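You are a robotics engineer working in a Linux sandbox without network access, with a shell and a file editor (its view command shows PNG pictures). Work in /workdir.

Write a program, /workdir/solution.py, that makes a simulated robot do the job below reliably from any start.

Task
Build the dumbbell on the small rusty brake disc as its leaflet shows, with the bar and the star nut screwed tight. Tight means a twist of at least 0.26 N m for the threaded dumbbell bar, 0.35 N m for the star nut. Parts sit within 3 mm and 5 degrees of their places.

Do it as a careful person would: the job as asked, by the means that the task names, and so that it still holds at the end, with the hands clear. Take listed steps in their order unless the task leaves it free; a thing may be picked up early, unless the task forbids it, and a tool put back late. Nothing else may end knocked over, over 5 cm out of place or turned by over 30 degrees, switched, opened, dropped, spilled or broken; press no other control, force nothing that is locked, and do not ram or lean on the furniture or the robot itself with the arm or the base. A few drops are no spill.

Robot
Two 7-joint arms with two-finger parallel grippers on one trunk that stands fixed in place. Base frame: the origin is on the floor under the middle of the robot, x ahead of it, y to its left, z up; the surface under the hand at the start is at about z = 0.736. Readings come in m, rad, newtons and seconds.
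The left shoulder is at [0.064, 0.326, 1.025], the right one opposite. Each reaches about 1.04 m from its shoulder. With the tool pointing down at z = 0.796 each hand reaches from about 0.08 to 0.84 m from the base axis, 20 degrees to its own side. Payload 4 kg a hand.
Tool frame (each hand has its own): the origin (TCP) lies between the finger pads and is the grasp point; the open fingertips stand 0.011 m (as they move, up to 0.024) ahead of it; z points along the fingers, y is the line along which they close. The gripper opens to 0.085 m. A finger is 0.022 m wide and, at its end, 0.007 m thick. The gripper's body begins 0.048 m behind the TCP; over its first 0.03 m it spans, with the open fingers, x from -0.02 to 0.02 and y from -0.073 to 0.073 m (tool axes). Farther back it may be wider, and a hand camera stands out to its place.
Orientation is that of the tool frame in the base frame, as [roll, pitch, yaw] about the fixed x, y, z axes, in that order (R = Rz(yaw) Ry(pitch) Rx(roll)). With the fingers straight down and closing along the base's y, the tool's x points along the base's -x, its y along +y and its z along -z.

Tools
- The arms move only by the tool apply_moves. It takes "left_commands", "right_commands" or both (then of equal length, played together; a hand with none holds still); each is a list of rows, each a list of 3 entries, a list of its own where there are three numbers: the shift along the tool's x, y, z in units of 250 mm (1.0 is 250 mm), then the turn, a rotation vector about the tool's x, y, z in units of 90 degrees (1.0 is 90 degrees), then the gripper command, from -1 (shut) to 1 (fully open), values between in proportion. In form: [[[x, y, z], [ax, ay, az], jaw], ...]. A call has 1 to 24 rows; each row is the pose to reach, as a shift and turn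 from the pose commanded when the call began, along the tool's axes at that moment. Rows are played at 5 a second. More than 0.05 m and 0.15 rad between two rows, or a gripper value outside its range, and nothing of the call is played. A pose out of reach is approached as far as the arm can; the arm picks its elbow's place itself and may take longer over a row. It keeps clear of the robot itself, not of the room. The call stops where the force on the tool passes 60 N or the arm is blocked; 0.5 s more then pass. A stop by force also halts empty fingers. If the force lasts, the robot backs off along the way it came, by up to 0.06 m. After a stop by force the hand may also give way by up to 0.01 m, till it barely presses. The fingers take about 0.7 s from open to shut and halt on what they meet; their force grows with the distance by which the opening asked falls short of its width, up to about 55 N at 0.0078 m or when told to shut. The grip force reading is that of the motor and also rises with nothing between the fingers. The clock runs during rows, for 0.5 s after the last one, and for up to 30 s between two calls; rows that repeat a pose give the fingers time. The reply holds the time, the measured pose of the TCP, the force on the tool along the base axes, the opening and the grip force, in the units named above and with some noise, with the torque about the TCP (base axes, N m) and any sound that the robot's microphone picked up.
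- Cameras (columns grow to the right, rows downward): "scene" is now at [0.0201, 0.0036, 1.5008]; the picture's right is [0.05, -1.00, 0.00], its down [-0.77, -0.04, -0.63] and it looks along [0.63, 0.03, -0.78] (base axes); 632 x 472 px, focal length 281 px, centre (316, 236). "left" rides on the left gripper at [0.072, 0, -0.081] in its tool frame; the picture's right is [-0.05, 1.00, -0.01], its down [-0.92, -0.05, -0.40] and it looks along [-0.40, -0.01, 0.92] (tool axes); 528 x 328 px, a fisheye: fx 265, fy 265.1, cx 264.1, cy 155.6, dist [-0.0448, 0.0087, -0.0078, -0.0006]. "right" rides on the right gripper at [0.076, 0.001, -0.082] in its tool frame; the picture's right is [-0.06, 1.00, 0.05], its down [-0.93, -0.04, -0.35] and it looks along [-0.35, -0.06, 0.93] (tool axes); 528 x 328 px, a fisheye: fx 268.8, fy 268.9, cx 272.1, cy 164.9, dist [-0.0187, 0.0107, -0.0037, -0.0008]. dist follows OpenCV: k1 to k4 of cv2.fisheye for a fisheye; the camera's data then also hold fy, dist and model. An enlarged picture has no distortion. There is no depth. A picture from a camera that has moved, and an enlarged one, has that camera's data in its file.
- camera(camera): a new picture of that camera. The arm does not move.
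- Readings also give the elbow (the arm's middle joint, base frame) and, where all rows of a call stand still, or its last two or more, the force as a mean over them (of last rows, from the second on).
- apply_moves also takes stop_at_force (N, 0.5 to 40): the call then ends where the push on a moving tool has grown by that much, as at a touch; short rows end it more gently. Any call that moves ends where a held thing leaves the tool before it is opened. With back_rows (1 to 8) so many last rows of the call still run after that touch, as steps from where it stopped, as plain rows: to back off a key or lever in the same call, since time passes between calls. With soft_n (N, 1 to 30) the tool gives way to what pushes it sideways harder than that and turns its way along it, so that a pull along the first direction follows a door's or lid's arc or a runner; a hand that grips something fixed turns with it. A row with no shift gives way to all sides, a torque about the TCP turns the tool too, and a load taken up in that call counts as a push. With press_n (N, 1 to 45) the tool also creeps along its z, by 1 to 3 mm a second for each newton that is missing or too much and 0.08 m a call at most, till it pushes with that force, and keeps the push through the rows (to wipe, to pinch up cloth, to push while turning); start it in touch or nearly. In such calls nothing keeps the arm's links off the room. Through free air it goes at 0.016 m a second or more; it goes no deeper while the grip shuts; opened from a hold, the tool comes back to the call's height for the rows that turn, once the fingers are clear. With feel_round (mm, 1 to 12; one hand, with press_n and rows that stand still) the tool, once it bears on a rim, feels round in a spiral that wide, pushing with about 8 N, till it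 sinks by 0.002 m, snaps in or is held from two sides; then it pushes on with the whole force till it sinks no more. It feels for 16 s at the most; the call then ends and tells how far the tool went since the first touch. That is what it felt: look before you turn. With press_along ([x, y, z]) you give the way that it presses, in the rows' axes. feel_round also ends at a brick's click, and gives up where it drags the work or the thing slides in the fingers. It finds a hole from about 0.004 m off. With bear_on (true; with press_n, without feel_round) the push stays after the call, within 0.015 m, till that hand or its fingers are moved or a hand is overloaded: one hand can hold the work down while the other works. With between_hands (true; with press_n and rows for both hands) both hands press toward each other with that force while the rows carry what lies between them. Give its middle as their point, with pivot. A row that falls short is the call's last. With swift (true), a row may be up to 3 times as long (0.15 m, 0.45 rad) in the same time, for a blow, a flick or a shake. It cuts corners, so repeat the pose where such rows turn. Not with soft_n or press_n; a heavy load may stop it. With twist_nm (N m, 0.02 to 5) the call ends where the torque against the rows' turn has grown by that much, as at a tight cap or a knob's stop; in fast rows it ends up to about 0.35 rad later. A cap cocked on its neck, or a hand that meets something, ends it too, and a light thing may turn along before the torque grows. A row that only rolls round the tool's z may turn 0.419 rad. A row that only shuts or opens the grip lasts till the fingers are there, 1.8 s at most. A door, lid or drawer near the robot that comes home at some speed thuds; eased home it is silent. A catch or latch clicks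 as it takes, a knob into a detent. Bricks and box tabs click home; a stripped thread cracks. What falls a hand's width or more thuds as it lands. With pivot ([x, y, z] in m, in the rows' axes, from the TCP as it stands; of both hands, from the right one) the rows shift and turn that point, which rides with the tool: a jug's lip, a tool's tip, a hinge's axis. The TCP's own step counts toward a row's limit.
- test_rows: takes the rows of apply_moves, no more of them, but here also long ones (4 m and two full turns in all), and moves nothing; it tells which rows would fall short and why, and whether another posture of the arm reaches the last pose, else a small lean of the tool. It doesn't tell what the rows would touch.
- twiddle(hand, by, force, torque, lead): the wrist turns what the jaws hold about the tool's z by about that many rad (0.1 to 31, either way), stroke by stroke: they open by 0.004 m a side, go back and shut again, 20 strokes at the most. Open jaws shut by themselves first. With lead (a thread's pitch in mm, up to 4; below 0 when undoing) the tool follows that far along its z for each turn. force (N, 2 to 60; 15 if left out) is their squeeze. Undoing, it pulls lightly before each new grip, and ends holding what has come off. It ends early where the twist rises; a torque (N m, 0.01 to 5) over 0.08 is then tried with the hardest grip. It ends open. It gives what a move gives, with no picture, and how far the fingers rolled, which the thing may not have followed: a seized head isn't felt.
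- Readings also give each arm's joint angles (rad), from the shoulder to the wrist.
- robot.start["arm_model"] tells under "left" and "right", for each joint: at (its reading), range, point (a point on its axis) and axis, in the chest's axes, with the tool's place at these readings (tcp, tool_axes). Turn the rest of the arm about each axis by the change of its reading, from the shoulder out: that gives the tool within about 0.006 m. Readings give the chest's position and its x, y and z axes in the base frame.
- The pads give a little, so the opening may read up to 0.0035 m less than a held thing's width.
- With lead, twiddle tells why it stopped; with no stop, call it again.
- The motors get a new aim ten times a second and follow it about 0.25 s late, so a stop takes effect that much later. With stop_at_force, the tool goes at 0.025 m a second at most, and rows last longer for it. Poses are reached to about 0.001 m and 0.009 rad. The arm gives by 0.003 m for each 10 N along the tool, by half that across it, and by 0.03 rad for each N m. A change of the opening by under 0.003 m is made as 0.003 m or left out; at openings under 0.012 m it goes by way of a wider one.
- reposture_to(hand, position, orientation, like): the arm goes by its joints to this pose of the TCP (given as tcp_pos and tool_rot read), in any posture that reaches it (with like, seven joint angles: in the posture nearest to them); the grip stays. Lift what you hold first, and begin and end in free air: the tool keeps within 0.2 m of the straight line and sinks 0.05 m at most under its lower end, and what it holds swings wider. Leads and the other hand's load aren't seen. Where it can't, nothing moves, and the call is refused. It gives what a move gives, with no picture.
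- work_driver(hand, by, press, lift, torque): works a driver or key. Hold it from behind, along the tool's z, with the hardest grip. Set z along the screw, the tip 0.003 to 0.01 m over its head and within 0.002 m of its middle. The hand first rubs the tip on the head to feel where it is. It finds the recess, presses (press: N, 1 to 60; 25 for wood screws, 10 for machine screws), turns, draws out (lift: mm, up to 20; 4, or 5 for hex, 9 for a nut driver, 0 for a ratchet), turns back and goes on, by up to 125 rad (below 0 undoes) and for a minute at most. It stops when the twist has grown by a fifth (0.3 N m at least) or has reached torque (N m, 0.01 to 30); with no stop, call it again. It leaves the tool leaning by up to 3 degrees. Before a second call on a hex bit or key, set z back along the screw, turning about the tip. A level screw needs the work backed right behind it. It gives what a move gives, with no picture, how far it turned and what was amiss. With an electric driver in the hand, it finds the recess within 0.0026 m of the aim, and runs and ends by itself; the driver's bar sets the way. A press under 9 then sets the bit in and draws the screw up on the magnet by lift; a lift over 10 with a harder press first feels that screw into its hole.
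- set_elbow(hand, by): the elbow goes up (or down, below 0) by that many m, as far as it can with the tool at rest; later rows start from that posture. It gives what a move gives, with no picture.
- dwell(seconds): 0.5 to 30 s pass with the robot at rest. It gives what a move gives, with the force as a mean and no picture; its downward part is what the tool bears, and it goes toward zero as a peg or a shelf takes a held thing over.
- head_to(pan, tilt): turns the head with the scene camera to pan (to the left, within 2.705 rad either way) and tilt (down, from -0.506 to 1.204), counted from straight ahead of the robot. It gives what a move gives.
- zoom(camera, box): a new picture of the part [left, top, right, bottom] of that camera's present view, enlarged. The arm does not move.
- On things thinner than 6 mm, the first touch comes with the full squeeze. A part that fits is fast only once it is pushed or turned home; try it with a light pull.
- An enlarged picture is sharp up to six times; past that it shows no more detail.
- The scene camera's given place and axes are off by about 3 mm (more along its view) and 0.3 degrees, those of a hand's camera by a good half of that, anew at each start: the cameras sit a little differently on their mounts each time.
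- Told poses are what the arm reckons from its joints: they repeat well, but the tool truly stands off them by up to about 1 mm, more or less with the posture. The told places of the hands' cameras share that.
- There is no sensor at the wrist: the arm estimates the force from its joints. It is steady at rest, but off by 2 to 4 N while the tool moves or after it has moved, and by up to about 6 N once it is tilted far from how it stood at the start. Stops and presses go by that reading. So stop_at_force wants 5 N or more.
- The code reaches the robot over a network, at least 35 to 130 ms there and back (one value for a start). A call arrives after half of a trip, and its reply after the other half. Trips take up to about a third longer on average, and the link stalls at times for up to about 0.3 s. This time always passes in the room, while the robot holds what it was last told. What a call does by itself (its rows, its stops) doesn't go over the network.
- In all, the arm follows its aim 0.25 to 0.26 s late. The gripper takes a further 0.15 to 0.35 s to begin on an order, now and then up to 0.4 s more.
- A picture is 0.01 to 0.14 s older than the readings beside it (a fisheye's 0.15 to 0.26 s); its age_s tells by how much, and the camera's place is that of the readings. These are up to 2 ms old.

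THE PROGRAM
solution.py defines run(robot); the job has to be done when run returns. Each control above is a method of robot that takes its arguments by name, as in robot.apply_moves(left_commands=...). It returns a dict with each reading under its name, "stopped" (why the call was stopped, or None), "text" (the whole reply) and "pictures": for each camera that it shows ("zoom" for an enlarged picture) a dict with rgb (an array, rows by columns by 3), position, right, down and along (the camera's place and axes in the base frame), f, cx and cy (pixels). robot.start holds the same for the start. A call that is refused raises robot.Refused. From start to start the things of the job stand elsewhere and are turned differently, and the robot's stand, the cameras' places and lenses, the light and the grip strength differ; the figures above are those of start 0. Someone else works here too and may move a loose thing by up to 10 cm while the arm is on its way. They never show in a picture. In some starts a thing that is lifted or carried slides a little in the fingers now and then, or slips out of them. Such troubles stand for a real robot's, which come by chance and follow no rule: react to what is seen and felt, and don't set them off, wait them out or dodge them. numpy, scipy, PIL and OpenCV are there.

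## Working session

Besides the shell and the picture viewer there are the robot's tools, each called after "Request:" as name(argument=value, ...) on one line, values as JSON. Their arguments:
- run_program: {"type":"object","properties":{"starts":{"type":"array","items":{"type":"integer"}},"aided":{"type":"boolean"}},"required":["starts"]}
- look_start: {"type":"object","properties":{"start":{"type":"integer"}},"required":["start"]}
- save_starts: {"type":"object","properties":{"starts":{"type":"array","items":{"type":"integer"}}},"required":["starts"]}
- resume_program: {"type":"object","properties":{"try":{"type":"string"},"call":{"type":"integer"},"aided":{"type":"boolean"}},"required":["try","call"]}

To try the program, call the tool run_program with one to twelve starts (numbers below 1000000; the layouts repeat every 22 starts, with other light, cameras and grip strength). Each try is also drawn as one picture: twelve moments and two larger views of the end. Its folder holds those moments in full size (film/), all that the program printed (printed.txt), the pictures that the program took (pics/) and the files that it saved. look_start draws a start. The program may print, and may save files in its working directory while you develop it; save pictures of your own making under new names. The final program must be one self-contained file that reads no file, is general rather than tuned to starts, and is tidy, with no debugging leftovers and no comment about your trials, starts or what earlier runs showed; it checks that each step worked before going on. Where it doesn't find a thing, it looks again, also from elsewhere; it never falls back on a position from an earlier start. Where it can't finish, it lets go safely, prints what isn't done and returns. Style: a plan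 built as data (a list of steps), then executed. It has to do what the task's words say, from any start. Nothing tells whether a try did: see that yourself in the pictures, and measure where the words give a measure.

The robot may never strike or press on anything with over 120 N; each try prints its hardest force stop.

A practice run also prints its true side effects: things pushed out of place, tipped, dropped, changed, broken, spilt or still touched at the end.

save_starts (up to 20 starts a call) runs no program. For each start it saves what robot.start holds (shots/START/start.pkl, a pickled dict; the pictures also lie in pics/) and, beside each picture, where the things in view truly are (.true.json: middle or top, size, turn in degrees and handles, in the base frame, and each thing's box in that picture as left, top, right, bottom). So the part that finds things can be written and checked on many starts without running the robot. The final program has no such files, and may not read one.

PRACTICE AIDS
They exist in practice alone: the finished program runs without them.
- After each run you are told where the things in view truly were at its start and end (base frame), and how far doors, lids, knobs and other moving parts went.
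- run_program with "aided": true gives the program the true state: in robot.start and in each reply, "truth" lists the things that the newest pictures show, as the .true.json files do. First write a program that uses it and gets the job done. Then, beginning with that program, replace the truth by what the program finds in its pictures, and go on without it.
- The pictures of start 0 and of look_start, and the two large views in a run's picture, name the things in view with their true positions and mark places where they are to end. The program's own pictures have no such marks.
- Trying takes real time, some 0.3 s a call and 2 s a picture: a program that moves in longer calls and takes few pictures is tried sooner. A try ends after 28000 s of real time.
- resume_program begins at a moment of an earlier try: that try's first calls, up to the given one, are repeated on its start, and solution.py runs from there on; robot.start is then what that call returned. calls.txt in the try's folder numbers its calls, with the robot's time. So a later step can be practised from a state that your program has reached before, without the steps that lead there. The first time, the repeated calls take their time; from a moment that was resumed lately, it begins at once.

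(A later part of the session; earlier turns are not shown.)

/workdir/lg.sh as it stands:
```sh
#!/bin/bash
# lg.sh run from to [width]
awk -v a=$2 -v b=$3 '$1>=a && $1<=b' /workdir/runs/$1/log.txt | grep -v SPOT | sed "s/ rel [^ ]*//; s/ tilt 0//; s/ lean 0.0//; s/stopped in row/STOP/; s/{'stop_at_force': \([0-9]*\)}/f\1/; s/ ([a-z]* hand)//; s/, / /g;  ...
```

Request:
run_program(starts=[1,2,3,5,6,7,8,9,10,11], aided=true)

```text
start 1: the program ran to its end; ended at 909 s after 542 calls; force stops 0; side effects: none; picture: runs/019_start1/film.png
truly, at the start (base frame, m): rusty dumbbell disc middle [0.568, 0.025, 0.756], turned -92.0 degrees; timing sprocket middle [0.4, -0.057, 0.753], turned -143.0 degrees; hand guard middle [0.713, -0.19, 0.748], turned -93.0 degrees; dumbbell grip middle [0.609, -0.109, 0.791], turned -116.0 degrees; hand guard middle [0.621, -0.262, 0.748], turned -75.0 degrees; timing sprocket middle [0.488, -0.235, 0.753], turned -104.0 degrees; grey dumbbell disc middle [0.534, 0.241, 0.766], turned -96.0 degrees; thick brass washer middle [0.511, -0.332, 0.747], turned -57.0 degrees; threaded dumbbell bar middle [0.722, 0.135, 0.879], turned -159.0 degrees; star nut middle [0.753, 0.275, 0.752], turned -91.0 degrees; bar block middle [0.722, 0.135, 0.756], turned -122.0 degrees; white spacer middle [0.504, 0.449, 0.747], turned -81.0 degrees; black pulley wheel middle [0.589, 0.48, 0.752], turned -107.0 degrees; long steel sleeve middle [0.687, 0.465, 0.761], turned -120.0 degrees; white spacer middle [0.543, 0.545, 0.747], turned -61.0 degrees
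truly, at the end (base frame, m): rusty dumbbell disc middle [0.568, 0.03, 0.756], turned -95.0 degrees; timing sprocket middle [0.568, 0.03, 0.775], turned -174.0 degrees; hand guard middle [0.568, 0.031, 0.792], turned -114.0 degrees; dumbbell grip middle [0.568, 0.03, 0.846], turned -105.0 degrees; hand guard middle [0.568, 0.031, 0.9], turned -23.0 degrees; timing sprocket middle [0.567, 0.03, 0.916], turned -102.0 degrees; grey dumbbell disc middle [0.568, 0.03, 0.942], turned -102.0 degrees; thick brass washer middle [0.567, 0.03, 0.969], turned -34.0 degrees; threaded dumbbell bar middle [0.568, 0.03, 0.869], turned -33.0 degrees; star nut middle [0.753, 0.275, 0.752], turned -91.0 degrees; white spacer middle [0.504, 0.449, 0.747], turned -81.0 degrees; black pulley wheel middle [0.589, 0.48, 0.752], turned -107.0 degrees; white spacer middle [0.543, 0.545, 0.747], turned -61.0 degrees
fit grey disc: the grey disc is not where it was expected
fit star nut: something holds the left arm back
fit star nut: something holds the left arm back
fit star nut: something holds the left arm back
fit star nut: something holds the left arm back
Not done: fit star nut, screw star nut

start 2: the program ran to its end; ended at 707 s after 398 calls; force stops 0; side effects: pb post tipped; pb post was pushed out of place; picture: runs/019_start2/film.png
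truly, at the start (base frame, m): rusty dumbbell disc middle [0.51, 0.062, 0.756], turned -90.0 degrees; timing sprocket middle [0.478, -0.074, 0.753], turned -89.0 degrees; hand guard middle [0.69, -0.075, 0.747], turned -93.0 degrees; dumbbell grip middle [0.587, -0.115, 0.795], turned -98.0 degrees; hand guard middle [0.686, -0.226, 0.747], turned -84.0 degrees; timing sprocket middle [0.363, -0.063, 0.753], turned -100.0 degrees; grey dumbbell disc middle [0.454, 0.302, 0.767], turned -118.0 degrees; thick brass washer middle [0.59, -0.192, 0.745], turned -96.0 degrees; threaded dumbbell bar middle [0.666, 0.23, 0.894], turned 51.0 degrees; star nut middle [0.609, 0.377, 0.751], turned -98.0 degrees; bar block middle [0.666, 0.23, 0.756], turned -126.0 degrees
truly, at the end (base frame, m): rusty dumbbell disc middle [0.511, 0.064, 0.756], turned -90.0 degrees; timing sprocket middle [0.511, 0.065, 0.777], turned -101.0 degrees; hand guard middle [0.511, 0.064, 0.796], turned -91.0 degrees; dumbbell grip middle [0.511, 0.065, 0.856], turned -69.0 degrees; timing sprocket middle [0.511, 0.065, 0.936], turned -111.0 degrees; grey dumbbell disc middle [0.511, 0.065, 0.965], turned -124.0 degrees; thick brass washer middle [0.511, 0.065, 0.995], turned -80.0 degrees; threaded dumbbell bar middle [0.511, 0.064, 0.882], turned 33.0 degrees; star nut middle [0.621, 0.49, 0.751], turned -25.0 degrees; white spacer middle [0.444, 0.495, 0.745], turned -119.0 degrees
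fit guard: the right hand did not get there (stopped in row 6 (right hand): the held thing left the tool; the commanded pose is now the measured one)
fit grey disc: the grey disc is not where it was expected
fit star nut: the left hand did not get there (stopped in row 6 (left hand): the held thing left the tool; the commanded pose is now the measured one)
fit star nut: no hand can take the star nut without touching something else
fit star nut: no hand can take the star nut without touching something else
fit star nut: no hand can take the star nut without touching something else
Not done: fit star nut, screw star nut

start 3: the program ran to its end; ended at 785 s after 416 calls; force stops 0; side effects: none; picture: runs/019_start3/film.png
truly, at the start (base frame, m): rusty dumbbell disc middle [0.564, 0.028, 0.755], turned -95.0 degrees; timing sprocket middle [0.514, -0.123, 0.752], turned -71.0 degrees; hand guard middle [0.712, -0.136, 0.746], turned -92.0 degrees; dumbbell grip middle [0.72, -0.022, 0.796], turned -46.0 degrees; hand guard middle [0.702, -0.283, 0.746], turned -101.0 degrees; timing sprocket middle [0.431, -0.108, 0.752], turned -65.0 degrees; grey dumbbell disc middle [0.503, 0.265, 0.766], turned -92.0 degrees; thick brass washer middle [0.485, -0.223, 0.744], turned -117.0 degrees; threaded dumbbell bar middle [0.718, 0.127, 0.898], turned 50.0 degrees; star nut middle [0.711, 0.315, 0.75], turned -89.0 degrees
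truly, at the end (base frame, m): rusty dumbbell disc middle [0.563, 0.032, 0.755], turned -96.0 degrees; timing sprocket middle [0.563, 0.033, 0.942], turned -58.0 degrees; hand guard middle [0.563, 0.033, 0.797], turned -68.0 degrees; dumbbell grip middle [0.563, 0.032, 0.86], turned -34.0 degrees; hand guard middle [0.563, 0.032, 0.923], turned -130.0 degrees; timing sprocket middle [0.563, 0.032, 0.777], turned -74.0 degrees; grey dumbbell disc middle [0.436, 0.295, 0.766], turned -91.0 degrees; thick brass washer middle [0.485, -0.223, 0.744], turned -117.0 degrees; threaded dumbbell bar middle [0.563, 0.032, 0.887], turned -9.0 degrees; star nut middle [0.711, 0.315, 0.75], turned -89.0 degrees; white spacer middle [0.524, 0.478, 0.744], turned -108.0 degrees; white spacer middle [0.498, 0.519, 0.744], turned -77.0 degrees; black heat shield middle [0.572, -0.59, 0.76], turned -90.0 degrees; white gas diffuser middle [0.621, -0.589, 0.762], turned -90.0 degrees
fit guard: something holds the left arm back
fit grey disc: something holds the left arm back
fit grey disc: the grey disc is not where it was expected
fit grey disc: something holds the left arm back
fit grey disc: something holds the left arm back
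Not done: fit grey disc, fit washer, fit star nut, screw star nut

start 5: the program ran to its end; ended at 814 s after 425 calls; force stops 0; side effects: none; picture: runs/019_start5/film.png
truly, at the start (base frame, m): rusty dumbbell disc middle [0.546, 0.033, 0.756], turned -88.0 degrees; timing sprocket middle [0.496, -0.115, 0.753], turned -83.0 degrees; hand guard middle [0.672, -0.162, 0.747], turned -118.0 degrees; dumbbell grip middle [0.681, -0.048, 0.793], turned -81.0 degrees; hand guard middle [0.583, -0.316, 0.747], turned -71.0 degrees; timing sprocket middle [0.411, -0.174, 0.753], turned -40.0 degrees; grey dumbbell disc middle [0.452, 0.236, 0.766], turned -120.0 degrees; thick brass washer middle [0.475, -0.28, 0.745], turned -61.0 degrees; threaded dumbbell bar middle [0.72, 0.081, 0.888], turned 14.0 degrees; star nut middle [0.67, 0.245, 0.751], turned -75.0 degrees
truly, at the end (base frame, m): rusty dumbbell disc middle [0.546, 0.034, 0.756], turned -88.0 degrees; timing sprocket middle [0.546, 0.035, 0.928], turned -68.0 degrees; hand guard middle [0.547, 0.034, 0.794], turned -92.0 degrees; dumbbell grip middle [0.546, 0.035, 0.852], turned -67.0 degrees; hand guard middle [0.546, 0.034, 0.91], turned -81.0 degrees; timing sprocket middle [0.547, 0.034, 0.776], turned -46.0 degrees; grey dumbbell disc middle [0.546, 0.034, 0.956], turned -130.0 degrees; thick brass washer middle [0.546, 0.034, 0.986], turned -52.0 degrees; threaded dumbbell bar middle [0.546, 0.034, 0.877], turned -160.0 degrees; star nut middle [0.546, 0.034, 1.0], turned -96.0 degrees; white spacer middle [0.461, 0.531, 0.745], turned -146.0 degrees; white gas diffuser middle [0.575, -0.582, 0.764], turned -89.0 degrees; black heat shield middle [0.525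, -0.582, 0.761], turned -89.0 degrees; gas nozzle middle [0.624, -0.63, 0.794], turned -89.0 degrees; white spacer middle [0.532, 0.525, 0.745], turned -43.0 degrees; brass thumb nut middle [0.482, 0.574, 0.748], turned -37.0 degrees
fit star nut: the left hand did not get there (stopped in row 4 (left hand): the held thing left the tool; the commanded pose is now the measured one)
The dumbbell is built, with the bar and the star nut tight.

start 6: the program ran to its end; ended at 843 s after 461 calls; force stops 0; side effects: none; picture: runs/019_start6/film.png
truly, at the start (base frame, m): rusty dumbbell disc middle [0.513, 0.021, 0.759], turned -78.0 degrees; timing sprocket middle [0.486, -0.143, 0.756], turned -91.0 degrees; hand guard middle [0.704, -0.177, 0.75], turned -127.0 degrees; dumbbell grip middle [0.602, -0.114, 0.797], turned -130.0 degrees; hand guard middle [0.573, -0.27, 0.75], turned -110.0 degrees; timing sprocket middle [0.439, -0.233, 0.756], turned -83.0 degrees; grey dumbbell disc middle [0.503, 0.252, 0.769], turned -77.0 degrees; thick brass washer middle [0.393, -0.178, 0.748], turned -88.0 degrees; threaded dumbbell bar middle [0.73, 0.053, 0.892], turned 61.0 degrees; star nut middle [0.719, 0.209, 0.754], turned -79.0 degrees
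truly, at the end (base frame, m): rusty dumbbell disc middle [0.515, 0.024, 0.759], turned -80.0 degrees; timing sprocket middle [0.515, 0.024, 0.933], turned -129.0 degrees; hand guard middle [0.516, 0.024, 0.915], turned -106.0 degrees; dumbbell grip middle [0.516, 0.024, 0.856], turned -117.0 degrees; hand guard middle [0.516, 0.024, 0.797], turned -57.0 degrees; timing sprocket middle [0.515, 0.024, 0.779], turned -99.0 degrees; grey dumbbell disc middle [0.515, 0.024, 0.962], turned -95.0 degrees; thick brass washer middle [0.515, 0.024, 0.991], turned -80.0 degrees; threaded dumbbell bar middle [0.515, 0.024, 0.881], turned 89.0 degrees; star nut middle [0.515, 0.024, 1.006], turned -90.0 degrees; white spacer middle [0.488, 0.472, 0.748], turned -66.0 degrees; black heat shield middle [0.56, -0.585, 0.764], turned -101.0 degrees; white gas diffuser middle [0.606, -0.595, 0.766], turned -100.0 degrees; white spacer middle [0.519, 0.548, 0.748], turned -141.0 degrees
fit grey disc: no hand can take the grey disc without touching something else
fit grey disc: the left hand did not get there (stopped in row 5 (left hand): the held thing left the tool; the commanded pose is now the measured one)
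fit washer: the right hand did not get there (stopped in row 7 (right hand): the held thing left the tool; the commanded pose is now the measured one)
The dumbbell is built, with the bar and the star nut tight.

start 7: the program ran to its end; ended at 477 s after 227 calls; force stops 0; side effects: none; picture: runs/019_start7/film.png
truly, at the start (base frame, m): rusty dumbbell disc middle [0.593, -0.045, 0.762], turned -79.0 degrees; timing sprocket middle [0.438, -0.025, 0.759], turned -87.0 degrees; hand guard middle [0.583, -0.222, 0.753], turned -100.0 degrees; dumbbell grip middle [0.486, -0.138, 0.797], turned -110.0 degrees; hand guard middle [0.688, -0.296, 0.753], turned -73.0 degrees; timing sprocket middle [0.469, -0.23, 0.759], turned -125.0 degrees; grey dumbbell disc middle [0.524, 0.163, 0.771], turned -116.0 degrees; thick brass washer middle [0.486, -0.343, 0.752], turned -96.0 degrees; threaded dumbbell bar middle [0.679, 0.179, 0.888], turned -69.0 degrees; star nut middle [0.773, 0.271, 0.757], turned -66.0 degrees; bar block middle [0.679, 0.179, 0.762], turned -103.0 degrees; white spacer middle [0.507, 0.441, 0.751], turned -106.0 degrees; black pulley wheel middle [0.625, 0.443, 0.757], turned -147.0 degrees; long steel sleeve middle [0.754, 0.393, 0.767], turned -66.0 degrees
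truly, at the end (base frame, m): rusty dumbbell disc middle [0.609, -0.041, 0.762], turned -92.0 degrees; timing sprocket middle [0.438, -0.025, 0.759], turned -87.0 degrees; hand guard middle [0.583, -0.222, 0.753], turned -100.0 degrees; dumbbell grip middle [0.486, -0.138, 0.797], turned -110.0 degrees; hand guard middle [0.688, -0.296, 0.753], turned -73.0 degrees; timing sprocket middle [0.469, -0.23, 0.759], turned -125.0 degrees; grey dumbbell disc middle [0.524, 0.163, 0.771], turned -116.0 degrees; thick brass washer middle [0.486, -0.343, 0.752], turned -96.0 degrees; threaded dumbbell bar middle [0.609, -0.041, 0.877], turned -58.0 degrees; star nut middle [0.773, 0.271, 0.757], turned -66.0 degrees; white spacer middle [0.507, 0.441, 0.751], turned -106.0 degrees; black heat shield middle [0.542, -0.613, 0.768], turned -89.0 degrees; white gas diffuser middle [0.59, -0.612, 0.77], turned -89.0 degrees; white spacer middle [0.55, 0.542, 0.751], turned -123.0 degrees; black pulley wheel middle [0.625, 0.443, 0.757], turned -147.0 degrees
screw bar: row 1 steps farther than a row can; nothing moved
screw bar: the left hand did not get there (it fell short)
screw bar: the left hand did not get there (it fell short)
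screw bar: the left hand did not get there (it fell short)
Not done: screw bar, fit sprocket, fit guard, fit grip, fit guard, fit sprocket, fit grey disc, fit washer, fit star nut, screw star nut

start 8: the program ran to its end; ended at 875 s after 461 calls; force stops 0; side effects: none; picture: runs/019_start8/film.png
truly, at the start (base frame, m): rusty dumbbell disc middle [0.505, 0.002, 0.754], turned -103.0 degrees; timing sprocket middle [0.499, -0.172, 0.751], turned -98.0 degrees; hand guard middle [0.673, -0.213, 0.745], turned -83.0 degrees; dumbbell grip middle [0.671, -0.094, 0.789], turned -79.0 degrees; hand guard middle [0.576, -0.272, 0.745], turned -102.0 degrees; timing sprocket middle [0.432, -0.223, 0.751], turned -114.0 degrees; grey dumbbell disc middle [0.528, 0.183, 0.763], turned -90.0 degrees; thick brass washer middle [0.543, -0.333, 0.744], turned -73.0 degrees; threaded dumbbell bar middle [0.705, 0.115, 0.88], turned 37.0 degrees; star nut middle [0.758, 0.286, 0.749], turned -140.0 degrees; bar block middle [0.705, 0.115, 0.754], turned -110.0 degrees; long steel sleeve middle [0.606, 0.402, 0.758], turned -138.0 degrees; white spacer middle [0.494, 0.439, 0.744], turned -140.0 degrees; white spacer middle [0.531, 0.53, 0.744], turned -85.0 degrees; black pulley wheel middle [0.632, 0.514, 0.748], turned -53.0 degrees
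truly, at the end (base frame, m): rusty dumbbell disc middle [0.505, 0.003, 0.754], turned -103.0 degrees; timing sprocket middle [0.506, 0.003, 0.918], turned -74.0 degrees; hand guard middle [0.506, 0.003, 0.901], turned -60.0 degrees; dumbbell grip middle [0.506, 0.004, 0.845], turned -66.0 degrees; hand guard middle [0.506, 0.004, 0.79], turned -78.0 degrees; timing sprocket middle [0.506, 0.004, 0.773], turned -100.0 degrees; grey dumbbell disc middle [0.505, 0.003, 0.945], turned -100.0 degrees; thick brass washer middle [0.506, 0.003, 0.973], turned -53.0 degrees; threaded dumbbell bar middle [0.505, 0.003, 0.869], turned -175.0 degrees; star nut middle [0.505, 0.003, 0.987], turned 127.0 degrees; white spacer middle [0.494, 0.439, 0.744], turned -140.0 degrees; long steel sleeve middle [0.606, 0.402, 0.758], turned -138.0 degrees; white spacer middle [0.531, 0.53, 0.744], turned -85.0 degrees
fit washer: the right hand did not get there (stopped in row 5 (right hand): the held thing left the tool; the commanded pose is now the measured one)
The dumbbell is built, with the bar and the star nut tight.

start 9: the program ran to its end; ended at 828 s after 419 calls; force stops 0; side effects: none; picture: runs/019_start9/film.png
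truly, at the start (base frame, m): rusty dumbbell disc middle [0.587, -0.012, 0.745], turned -76.0 degrees; timing sprocket middle [0.469, -0.151, 0.743], turned -104.0 degrees; hand guard middle [0.78, -0.219, 0.737], turned -59.0 degrees; dumbbell grip middle [0.71, -0.178, 0.782], turned -80.0 degrees; hand guard middle [0.646, -0.268, 0.737], turned -58.0 degrees; timing sprocket middle [0.557, -0.173, 0.743], turned -96.0 degrees; grey dumbbell disc middle [0.468, 0.18, 0.755], turned -71.0 degrees; thick brass washer middle [0.699, -0.385, 0.735], turned -53.0 degrees; threaded dumbbell bar middle [0.76, -0.019, 0.873], turned 151.0 degrees; star nut middle [0.659, 0.249, 0.741], turned -70.0 degrees; white spacer middle [0.464, 0.356, 0.736], turned -93.0 degrees; black pulley wheel middle [0.535, 0.415, 0.74], turned -50.0 degrees; white spacer middle [0.432, 0.441, 0.736], turned -41.0 degrees; long steel sleeve middle [0.61, 0.397, 0.751], turned -45.0 degrees
truly, at the end (base frame, m): rusty dumbbell disc middle [0.591, -0.011, 0.745], turned -79.0 degrees; timing sprocket middle [0.592, -0.011, 0.765], turned -115.0 degrees; hand guard middle [0.591, -0.01, 0.895], turned -32.0 degrees; dumbbell grip middle [0.592, -0.011, 0.839], turned -62.0 degrees; hand guard middle [0.592, -0.011, 0.782], turned -30.0 degrees; timing sprocket middle [0.591, -0.011, 0.912], turned -78.0 degrees; grey dumbbell disc middle [0.591, -0.01, 0.939], turned -74.0 degrees; thick brass washer middle [0.591, -0.01, 0.968], turned -88.0 degrees; threaded dumbbell bar middle [0.591, -0.011, 0.863], turned -75.0 degrees; star nut middle [0.591, -0.011, 0.982], turned -157.0 degrees; white spacer middle [0.432, 0.441, 0.736], turned -41.0 degrees; white spacer middle [0.464,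 0.356, 0.736], turned -93.0 degrees; black pulley wheel middle [0.535, 0.415, 0.74], turned -50.0 degrees; brass thumb nut middle [0.334, 0.52, 0.738], turned -48.0 degrees; long steel sleeve middle [0.61, 0.397, 0.751], turned -45.0 degrees
fit grey disc: the grey disc is not where it was expected
The dumbbell is built, with the bar and the star nut tight.

start 10: the program ran to its end; ended at 773 s after 445 calls; force stops 0; side effects: none; picture: runs/019_start10/film.png
truly, at the start (base frame, m): rusty dumbbell disc middle [0.535, 0.071, 0.746], turned -94.0 degrees; timing sprocket middle [0.649, 0.377, 0.743], turned -88.0 degrees; hand guard middle [0.658, -0.143, 0.737], turned -103.0 degrees; dumbbell grip middle [0.612, -0.101, 0.783], turned -77.0 degrees; hand guard middle [0.659, -0.269, 0.737], turned -50.0 degrees; timing sprocket middle [0.387, -0.145, 0.743], turned -90.0 degrees; grey dumbbell disc middle [0.505, 0.257, 0.756], turned -64.0 degrees; thick brass washer middle [0.475, -0.225, 0.735], turned -92.0 degrees; threaded dumbbell bar middle [0.647, 0.239, 0.877], turned 10.0 degrees; star nut middle [0.406, -0.023, 0.741], turned -55.0 degrees; bar block middle [0.647, 0.239, 0.746], turned -97.0 degrees; white spacer middle [0.421, 0.514, 0.735], turned -147.0 degrees
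truly, at the end (base frame, m): rusty dumbbell disc middle [0.535, 0.073, 0.746], turned -93.0 degrees; timing sprocket middle [0.535, 0.073, 0.917], turned -124.0 degrees; dumbbell grip middle [0.536, 0.073, 0.842], turned -60.0 degrees; hand guard middle [0.536, 0.073, 0.784], turned -89.0 degrees; timing sprocket middle [0.535, 0.074, 0.766], turned -113.0 degrees; grey dumbbell disc middle [0.536, 0.073, 0.945], turned -74.0 degrees; thick brass washer middle [0.536, 0.073, 0.974], turned -80.0 degrees; threaded dumbbell bar middle [0.535, 0.073, 0.866], turned -123.0 degrees; star nut middle [0.535, 0.073, 1.002], turned 3.0 degrees; white spacer middle [0.421, 0.514, 0.735], turned -147.0 degrees; white spacer middle [0.425, 0.565, 0.735], turned -42.0 degrees
fit star nut: the left hand did not get there (stopped in row 4 (left hand): the held thing left the tool; the commanded pose is now the measured one)
fit star nut: no hand can take the star nut without touching something else
fit star nut: no hand can take the star nut without touching something else
fit star nut: no hand can take the star nut without touching something else
Not done: fit star nut, screw star nut

start 11: the program ran to its end; ended at 1003 s after 557 calls; force stops 0; side effects: none; picture: runs/019_start11/film.png
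truly, at the start (base frame, m): rusty dumbbell disc middle [0.558, 0.022, 0.75], turned -89.0 degrees; timing sprocket middle [0.526, -0.141, 0.747], turned -90.0 degrees; hand guard middle [0.637, -0.17, 0.74], turned -117.0 degrees; dumbbell grip middle [0.727, -0.001, 0.789], turned -84.0 degrees; hand guard middle [0.725, -0.274, 0.74], turned -90.0 degrees; timing sprocket middle [0.425, -0.135, 0.747], turned -98.0 degrees; grey dumbbell disc middle [0.542, 0.23, 0.76], turned -76.0 degrees; thick brass washer middle [0.553, -0.303, 0.739], turned -68.0 degrees; threaded dumbbell bar middle [0.755, 0.107, 0.89], turned -24.0 degrees; star nut middle [0.766, 0.339, 0.744], turned -96.0 degrees
truly, at the end (base frame, m): rusty dumbbell disc middle [0.56, 0.022, 0.75], turned -89.0 degrees; timing sprocket middle [0.561, 0.022, 0.933], turned -78.0 degrees; hand guard middle [0.56, 0.023, 0.914], turned -64.0 degrees; dumbbell grip middle [0.561, 0.023, 0.852], turned -72.0 degrees; hand guard middle [0.56, 0.023, 0.79], turned -18.0 degrees; timing sprocket middle [0.561, 0.023, 0.771], turned -95.0 degrees; grey dumbbell disc middle [0.56, 0.023, 0.963], turned -87.0 degrees; thick brass washer middle [0.56, 0.023, 0.994], turned -80.0 degrees; threaded dumbbell bar middle [0.56, 0.022, 0.879], turned 167.0 degrees; star nut middle [0.765, 0.339, 0.744], turned -97.0 degrees; white spacer middle [0.53, 0.468, 0.738], turned -100.0 degrees
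fit guard: something holds the right arm back
fit guard: something holds the right arm back
fit grey disc: the grey disc is not where it was expected
fit star nut: something holds the left arm back
fit star nut: something holds the left arm back
fit star nut: something holds the left arm back
fit star nut: something holds the left arm back
Not done: fit star nut, screw star nut
```

```bash
cd /workdir; for s in 1 2 3 5 6 7 8 9 10 11; do echo "== $s"; grep -E "JUMP|PRINT|BASE" runs/019_start$s/log.txt | sed 's/ tilt 0 / /; s/the commanded pose.*//' | cut -c1-170; done
```

```text
== 1
16 BASE [567.0, 23.0, 740.5] unit 0.9295 0.73184463609509 err [-1.0, -2.0, -1.5] yaw -92.0 head [-2.8, 3.7, 0.0] cams [[0.3, -0.7, -2.4], [-2.3, 0.1, 2.4]]
30 BASE [566.9, 23.0, 741.9] unit 0.9267 0.73184463609509 err [-2.1, -2.0, -0.1] yaw -92.0 head [-1.9, 3.9, 0.0] cams [[0.3, -0.7, -2.4], [-2.3, 0.1, 2.4]]
341 JUMP grey dumbbell disc [[0.534, 0.241, 0.766]] -> [0.473, 0.206, 0.766] hand 0.10
348 PRINT fit grey disc: the grey disc is not where it was expected
438 PRINT fit star nut: something holds the left arm back
472 PRINT fit star nut: something holds the left arm back
507 PRINT fit star nut: something holds the left arm back
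542 PRINT fit star nut: something holds the left arm back
542 PRINT Not done: fit star nut, screw star nut
== 2
16 BASE [508.5, 61.9, 740.7] unit 1.0362 0.6702303912897021 err [-1.5, -0.1, -0.3] yaw -90.0 head [-7.9, -2.2, 0.0] cams [[-0.3, -0.8, 1.1], [2.1, -0.2, -3.2]]
30 BASE [508.5, 61.9, 741.1] unit 1.0354 0.6702303912897021 err [-1.5, -1.1, 0.1] yaw -90.0 head [-7.7, -2.2, 0.0] cams [[-0.3, -0.8, 1.1], [2.1, -0.2, -3.2]]
215 JUMP hand guard [[0.511, 0.064, 0.796], [0.687, -0.225, 0.747]] -> [0.687, -0.233, 0.747] hand 0.16
228 PRINT fit guard: the right hand did not get there (stopped in row 6 (right hand): the held thing left the tool; 
296 JUMP grey dumbbell disc [[0.454, 0.302, 0.767]] -> [0.433, 0.219, 0.767] hand 0.11
303 PRINT fit grey disc: the grey disc is not where it was expected
374 JUMP star nut [[0.608, 0.376, 0.969]] -> [0.634, 0.475, 0.762] tilt 37 hand 0.34
374 JUMP long steel sleeve [[0.577, 0.489, 0.76]] -> [0.569, 0.535, 0.75] tilt 90 hand 0.38
374 JUMP black pulley wheel [[0.578, 0.571, 0.75]] -> [0.58, 0.587, 0.75] hand 0.41
375 JUMP star nut [[0.634, 0.475, 0.762]] -> [0.621, 0.49, 0.751] hand 0.36
379 PRINT fit star nut: the left hand did not get there (stopped in row 6 (left hand): the held thing left the tool; 
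394 PRINT fit star nut: no hand can take the star nut without touching something else
396 PRINT fit star nut: no hand can take the star nut without touching something else
398 PRINT fit star nut: no hand can take the star nut without touching something else
398 PRINT Not done: fit star nut, screw star nut
== 3
16 BASE [562.6, 28.1, 740.5] unit 1.0726 0.7483140631149957 err [-1.4, 0.1, 1.5] yaw -95.0 head [-2.3, 7.4, 0.0] cams [[1.5, -0.1, -1.1], [1.6, -0.9, 1.5]]
30 BASE [562.7, 28.1, 738.6] unit 1.0769 0.7483140631149957 err [-2.3, -0.9, -0.4] yaw -94.0 head [-3.5, 7.3, 0.0] cams [[1.5, -0.1, -1.1], [1.6, -0.9, 1.5]]
236 PRINT fit guard: something holds the left arm back
329 PRINT fit grey disc: something holds the left arm back
338 JUMP grey dumbbell disc [[0.504, 0.263, 0.766]] -> [0.434, 0.296, 0.766] hand 0.10
345 PRINT fit grey disc: the grey disc is not where it was expected
380 PRINT fit grey disc: something holds the left arm back
416 PRINT fit grey disc: something holds the left arm back
416 PRINT Not done: fit grey disc, fit washer, fit star nut, screw star nut
== 5
16 BASE [545.3, 33.5, 740.7] unit 0.9960 0.7137861716185693 err [-0.7, 0.5, -0.3] yaw -88.0 head [1.1, 8.0, 0.0] cams [[-1.4, -2.0, -0.4], [0.2, 0.3, 1.6]]
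30 BASE [545.3, 33.4, 740.6] unit 0.9962 0.7137861716185693 err [-0.7, 0.4, -0.4] yaw -88.0 head [1.0, 8.0, 0.0] cams [[-1.4, -2.0, -0.4], [0.2, 0.3, 1.6]]
322 JUMP star nut [[0.667, 0.244, 0.96]] -> [0.694, 0.298, 0.751] tilt 180 hand 0.32
327 PRINT fit star nut: the left hand did not get there (stopped in row 4 (left hand): the held thing left the tool; 
425 PRINT The dumbbell is built, with the bar and the star nut tight.
== 6
16 BASE [513.1, 19.8, 740.5] unit 1.0150 0.6367326673836318 err [0.1, -1.2, -3.5] yaw -78.0 head [1.7, -0.5, 0.0] cams [[-0.3, 0.2, -0.0], [-0.7, -1.3, 4.6]]
30 BASE [512.8, 19.9, 743.2] unit 1.0090 0.6367326673836318 err [-0.2, -1.1, -0.8] yaw -78.0 head [3.3, -0.3, 0.0] cams [[-0.3, 0.2, -0.0], [-0.7, -1.3, 4.6]]
260 PRINT fit grey disc: no hand can take the grey disc without touching something else
276 JUMP grey dumbbell disc [[0.501, 0.252, 0.983]] -> [0.492, 0.241, 0.769] hand 0.33
281 PRINT fit grey disc: the left hand did not get there (stopped in row 5 (left hand): the held thing left the tool; 
323 JUMP thick brass washer [[0.393, -0.178, 0.748]] -> [0.401, -0.186, 0.748] hand 0.20
329 PRINT fit washer: the right hand did not get there (stopped in row 7 (right hand): the held thing left the tool; 
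461 PRINT The dumbbell is built, with the bar and the star nut tight.
== 7
16 BASE [595.1, -44.9, 740.5] unit 0.9637 0.7480064391184005 err [2.1, 0.1, -6.5] yaw -79.0 head [-6.3, 1.8, 0.0] cams [[1.6, -0.2, -2.2], [-0.6, 1.6, 1.6]]
30 BASE [594.7, -44.6, 747.3] unit 0.9497 0.7480064391184005 err [1.7, 0.4, 0.3] yaw -79.0 head [-1.9, 1.0, 0.0] cams [[1.6, -0.2, -2.2], [-0.6, 1.6, 1.6]]
132 PRINT screw bar: row 1 steps farther than a row can; nothing moved
163 PRINT screw bar: the left hand did not get there (it fell short)
195 PRINT screw bar: the left hand did not get there (it fell short)
227 PRINT screw bar: the left hand did not get there (it fell short)
227 PRINT Not done: screw bar, fit sprocket, fit guard, fit grip, fit guard, fit sprocket, fit grey disc, fit washer, fit star nut, screw star nut
== 8
16 BASE [504.7, 2.0, 740.6] unit 0.9490 0.6999740151021389 err [-0.3, 0.0, 1.6] yaw -103.0 head [-1.8, 0.5, 0.0] cams [[0.7, -1.0, -0.1], [-2.6, 0.6, 3.0]]
30 BASE [504.8, 2.0, 739.1] unit 0.9521 0.6999740151021389 err [-1.2, -0.0, 0.1] yaw -103.0 head [-2.6, 0.7, 0.0] cams [[0.7, -1.0, -0.1], [-2.6, 0.6, 3.0]]
322 JUMP thick brass washer [[0.528, -0.193, 1.027]] -> [0.519, -0.106, 0.744] tilt 1 hand 0.30
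334 PRINT fit washer: the right hand did not get there (stopped in row 5 (right hand): the held thing left the tool; 
461 PRINT The dumbbell is built, with the bar and the star nut tight.
== 9
16 BASE [586.9, -11.5, 740.7] unit 0.9450 0.6935410270419442 err [-0.1, 0.5, 9.7] yaw -76.0 head [11.0, -3.3, 0.0] cams [[-1.3, -0.7, -0.9], [-0.2, 0.6, -0.8]]
30 BASE [587.9, -12.0, 730.8] unit 0.9650 0.6935410270419442 err [0.9, -1.0, -0.2] yaw -76.0 head [4.7, -3.0, 0.0] cams [[-1.3, -0.7, -0.9], [-0.2, 0.6, -0.8]]
256 JUMP grey dumbbell disc [[0.468, 0.18, 0.755]] -> [0.474, 0.128, 0.755] hand 0.09
263 PRINT fit grey disc: the grey disc is not where it was expected
419 PRINT The dumbbell is built, with the bar and the star nut tight.
== 10
16 BASE [535.1, 72.7, 741.1] unit 0.9714 0.7282603242048535 err [0.1, 1.7, 10.1] yaw -94.0 head [3.7, 1.2, 0.0] cams [[0.7, -2.1, -2.6], [2.2, 1.8, 2.3]]
30 BASE [535.9, 72.2, 730.9] unit 0.9926 0.7282603242048535 err [-0.1, 1.2, -0.1] yaw -94.0 head [-2.4, 0.1, 0.0] cams [[0.7, -2.1, -2.6], [2.2, 1.8, 2.3]]
427 PRINT fit star nut: the left hand did not get there (stopped in row 4 (left hand): the held thing left the tool; 
441 PRINT fit star nut: no hand can take the star nut without touching something else
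443 PRINT fit star nut: no hand can take the star nut without touching something else
445 PRINT fit star nut: no hand can take the star nut without touching something else
445 PRINT Not done: fit star nut, screw star nut
== 11
16 BASE [558.0, 22.9, 740.9] unit 1.0427 0.7005828194965467 err [0.0, 0.9, 6.9] yaw -89.0 head [7.8, -1.9, 0.0] cams [[2.1, -1.4, -0.7], [1.9, 0.5, 1.4]]
30 BASE [558.7, 22.6, 733.7] unit 1.0585 0.7005828194965467 err [0.7, 0.6, -0.3] yaw -89.0 head [3.5, -2.0, 0.0] cams [[2.1, -1.4, -0.7], [1.9, 0.5, 1.4]]
192 PRINT fit guard: something holds the right arm back
287 PRINT fit guard: something holds the right arm back
353 JUMP grey dumbbell disc [[0.542, 0.23, 0.76]] -> [0.576, 0.278, 0.76] hand 0.09
360 PRINT fit grey disc: the grey disc is not where it was expected
452 PRINT fit star nut: something holds the left arm back
487 PRINT fit star nut: something holds the left arm back
522 PRINT fit star nut: something holds the left arm back
557 PRINT fit star nut: something holds the left arm back
557 PRINT Not done: fit star nut, screw star nut
```

```bash
cd /workdir && echo S1; Q=1 ./lg.sh 019_start1 420 432 170; echo S3; Q=1 ./lg.sh 019_start3 222 232 170;  Q=1 ./lg.sh 019_start3 314 324 170; echo S11;  Q=1 ./lg.sh 019_start11 180 187 170
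```

```text
S1
420 mv l 725.6 4 [0.5682 0.0255 1.0411] -0.276 F [-1.7 1.0 -2.3] Mz 0.11 w 0.0536 37.8 q [0.3 0.8 -0.5 0.8 0.4 1.6 -0.4] 
421 FIT from_head head grey disc m 0.42 moved [-0.2 -0.1 0.0] err [-0.1 -1.2 -0.1] yaw -102.0
422 FIT in_hand hand star nut m 0.68 moved [-0.4 -0.1 -0.3] lean 0.2 err [-0.8 -0.6 -0.9] yaw -106.0
422 FIT in_hand hand star nut m 0.68 moved [-0.1 0.0 -0.1] lean 0.2 err [-0.9 -0.5 -1.0] yaw -106.0
423 mv l 727.6 3 [0.5717 0.0272 1.0319] -0.276 F [-1.9 0.6 -2.8] Mz -0.02 w 0.0536 37.8 q [0.3 0.8 -0.5 0.8 0.4 1.6 -0.4] 
424 mv l 729.7 1 f10 [0.5722 0.0268 1.0072] -0.278 F [-2.5 0.0 0.9] Mz 0.12 w 0.0536 37.3 q [0.3 0.8 -0.5 0.9 0.4 1.5 -0.5] STOP 1: the force on the tool changed by as mu
425 mv l 730.5 1 f12 [0.5723 0.0267 1.0072] -0.278 F [-5.8 1.9 8.9] Mz 0.15 w 0.0536 37.2 q [0.3 0.8 -0.5 0.9 0.4 1.5 -0.5] 
426 mv l 732.8 8 [0.6189 0.1953 1.0356] -0.107 F [-0.7 -0.1 -1.4] Mz 0.02 w 0.0536 37.4 q [0.0 0.7 -0.5 0.9 0.3 1.6 -0.3] 
427 mv l 734.9 8 [0.7194 0.2839 0.9497] 0.0 F [-1.2 -0.4 -2.0] Mz -0.08 w 0.0536 37.2 q [-0.0 1.0 -0.4 0.6 0.3 1.6 -0.2] 
428 mv l 736.4 4 [0.751 0.2735 0.8542] 0.0 F [-1.3 -0.3 -2.1] Mz -0.13 w 0.0536 37.7 q [-0.0 1.2 -0.4 0.6 0.4 1.5 -0.2] 
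429 mv l 737.8 4 [0.7511 0.273 0.8038] 0.0 F [-0.8 -0.3 -1.7] Mz 0.0 w 0.0536 37.5 q [-0.0 1.2 -0.4 0.6 0.4 1.4 -0.2] 
430 mv l 739.0 3 [0.7535 0.2747 0.7938] -0.016 F [-1.4 -0.2 -1.2] Mz 0.11 w 0.0536 37.4 q [-0.0 1.2 -0.4 0.6 0.4 1.4 -0.2] 
431 mv l 740.8 1 f10 [0.7537 0.2752 0.7641] -0.016 F [-2.2 -0.9 1.0] Mz -0.09 w 0.0536 37.3 q [-0.0 1.3 -0.4 0.6 0.4 1.3 -0.2] 
432 mv l 742.5 2 [0.7535 0.2752 0.7629] -0.016 F [-1.2 -0.5 -0.2] Mz -0.08 w 0.0715 0.0 q [-0.0 1.3 -0.4 0.6 0.4 1.3 -0.2] 
S3
222 mv l 456.8 3 f10 [0.5647 0.0363 0.9657] -1.201 F [-0.6 -0.4 -2.9] Mz -0.12 w 0.058 63.1 q [-0.0 0.6 -0.2 1.9 1.7 -0.7 -0.9] 
223 mv l 459.0 1 f10 [0.5644 0.0363 0.9361] -1.199 F [1.7 1.1 0.2] Mz -0.34 w 0.058 63.0 q [-0.0 0.6 -0.2 1.9 1.6 -0.7 -0.7] STOP 1: the force on the tool changed by as m
224 mv l 459.9 1 f12 [0.5643 0.0363 0.9361] -1.201 F [0.2 2.7 10.6] Mz -0.32 w 0.058 63.1 q [-0.0 0.6 -0.2 1.9 1.6 -0.7 -0.7] 
225 mv l 462.8 8 [0.5838 -0.0095 1.0926] -0.984 F [-1.6 0.8 -4.1] Mz 0.04 w 0.058 62.8 q [0.2 0.3 -0.2 1.8 1.9 -0.5 -1.5] 
226 mv l 465.9 8 [0.6566 -0.1776 1.0013] -0.708 F [-0.8 -1.1 -3.9] Mz -0.19 w 0.058 63.6 q [0.7 0.7 -0.0 1.5 1.9 0.0 -1.9] 
227 mv l 468.0 7 [0.6974 -0.2773 0.849] -0.689 F [-0.6 0.3 -3.0] Mz -0.09 w 0.058 62.7 q [0.7 1.1 -0.1 1.1 2.1 0.1 -2.0] 
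228 mv l 469.7 4 [0.6974 -0.279 0.8006] -0.7 F [0.5 -0.6 -2.9] Mz -0.07 w 0.058 63.1 q [0.6 1.2 -0.3 1.1 2.3 0.3 -2.1] 
229 mv l 470.9 3 [0.6954 -0.279 0.7881] -0.698 F [-0.5 1.1 -2.3] Mz -0.2 w 0.058 63.4 q [0.7 1.2 -0.3 1.1 2.3 0.3 -2.1] 
230 mv l 473.4 1 f10 [0.6966 -0.2795 0.7591] -0.691 F [-0.8 0.5 1.1] Mz -0.01 w 0.058 63.1 q [0.6 1.3 -0.3 1.1 2.3 0.3 -2.1] 
231 mv l 474.8 2 [0.6966 -0.2801 0.7581] -0.691 F [-0.7 -1.4 -1.4] Mz 0.14 w 0.0764 0.2 q [0.6 1.3 -0.3 1.1 2.3 0.3 -2.1] 
232 mv l 477.2 8 [0.6886 -0.2576 0.9204] -0.7 F [0.7 0.0 -2.1] Mz -0.25 w 0.0764 0.0 q [0.8 1.0 0.1 1.2 1.8 0.0 -2.0] 
314 FIT in_hand hand grey disc m 0.69 moved [0.8 -1.0 0.7] lean 0.1 err [0.6 -1.5 0.6] yaw -103.0
314 FIT in_hand hand grey disc m 0.69 moved [0.1 -0.0 0.0] lean 0.1 err [0.6 -1.5 0.6] yaw -103.0
315 mv l 613.9 3 [0.5657 0.031 1.1036] -0.365 F [1.6 1.3 -15.0] Mz -0.08 w 0.0384 64.1 q [0.4 0.8 -0.5 0.6 0.4 1.8 -0.3] 
316 mv l 619.3 3 f10 [0.5659 0.0304 1.0031] -0.363 F [4.1 0.8 -12.7] Mz 0.11 w 0.0384 63.8 q [0.3 0.8 -0.6 1.0 0.4 1.5 -0.4] STOP 3: the force on the tool changed by as m
317 mv l 620.1 1 f12 [0.5658 0.0304 1.0031] -0.363 F [6.0 0.2 -5.0] Mz 0.08 w 0.0384 63.7 q [0.3 0.8 -0.6 1.0 0.4 1.5 -0.4] 
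318 mv l 623.0 8 [0.5361 0.1328 1.1066] -0.278 F [1.4 1.2 -16.5] Mz -0.08 w 0.0384 64.0 q [0.1 0.6 -0.6 1.0 0.3 1.7 -0.3] 
319 mv l 625.2 8 [0.4993 0.2636 1.0315] -0.178 F [2.0 2.1 -14.6] Mz 0.02 w 0.0384 64.0 q [-0.2 0.4 -0.5 1.5 0.2 1.3 -0.2] 
320 mv l 627.5 5 [0.4987 0.2625 0.8911] -0.169 F [0.0 3.3 -16.1] Mz 0.0 w 0.0384 64.1 q [-0.2 0.5 -0.5 1.7 0.3 0.9 -0.3] 
321 mv l 628.9 4 [0.4995 0.2635 0.8364] -0.178 F [1.3 1.0 -15.9] Mz 0.02 w 0.0384 64.2 q [-0.2 0.6 -0.5 1.8 0.4 0.8 -0.3] 
322 mv l 630.1 3 [0.5022 0.2633 0.8268] -0.178 F [0.5 1.2 -16.8] Mz 0.06 w 0.0384 63.8 q [-0.1 0.7 -0.4 1.8 0.4 0.8 -0.3] 
323 mv l 631.9 1 f10 [0.5027 0.2638 0.7972] -0.176 F [0.5 0.6 -12.7] Mz 0.09 w 0.0384 63.7 q [-0.1 0.7 -0.4 1.8 0.4 0.7 -0.3] 
324 mv l 634.1 2 [0.5025 0.2634 0.7961] -0.178 F [1.2 2.0 0.6] Mz -0.01 w 0.0568 0.0 q [-0.1 0.7 -0.4 1.8 0.4 0.7 -0.3] 
S11
180 mv r 365.0 8 [0.7227 -0.2651 0.8948] -1.398 F [-0.5 -1.2 0.5] Mz 0.07 w 0.0559 55.0 q [0.7 1.3 0.7 0.7 0.3 1.5 -1.8] 
181 mv r 366.8 6 [0.7228 -0.2642 0.7951] -1.396 F [-0.4 0.3 0.0] Mz 0.18 w 0.0559 56.0 q [0.7 1.4 0.7 0.7 0.3 1.4 -1.9] 
182 mv r 368.0 3 [0.7222 -0.2672 0.7844] -1.388 F [-0.4 -0.9 0.8] Mz 0.11 w 0.0559 55.5 q [0.7 1.4 0.7 0.7 0.3 1.4 -1.9] 
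183 mv r 369.9 1 f10 [0.7228 -0.2674 0.7546] -1.388 F [0.1 -2.1 2.5] Mz 0.23 w 0.0559 55.4 q [0.6 1.5 0.7 0.6 0.3 1.4 -1.9] 
184 mv r 371.3 2 [0.7228 -0.2673 0.7534] -1.388 F [0.0 -2.4 2.8] Mz 0.3 w 0.0751 0.0 q [0.6 1.5 0.7 0.6 0.3 1.4 -1.9] 
185 mv r 373.5 8 [0.7114 -0.2702 0.9199] -1.389 F [0.5 -1.3 0.9] Mz 0.15 w 0.0751 0.1 q [0.7 1.2 0.7 0.8 0.3 1.5 -1.8] 
186 mv r 375.7 8 [0.6283 -0.288 1.0905] -1.286 F [-0.5 -1.7 0.5] Mz 0.4 w 0.0751 0.0 q [0.9 0.8 0.8 1.2 0.5 1.4 -1.7] 
187 mv r 378.1 8 [0.6037 -0.1775 1.0895] -0.351 F [2.5 -0.1 5.2] Mz 0.13 w 0.0751 0.0 q [1.2 0.3 0.8 1.9 1.0 0.6 -1.6] 
```

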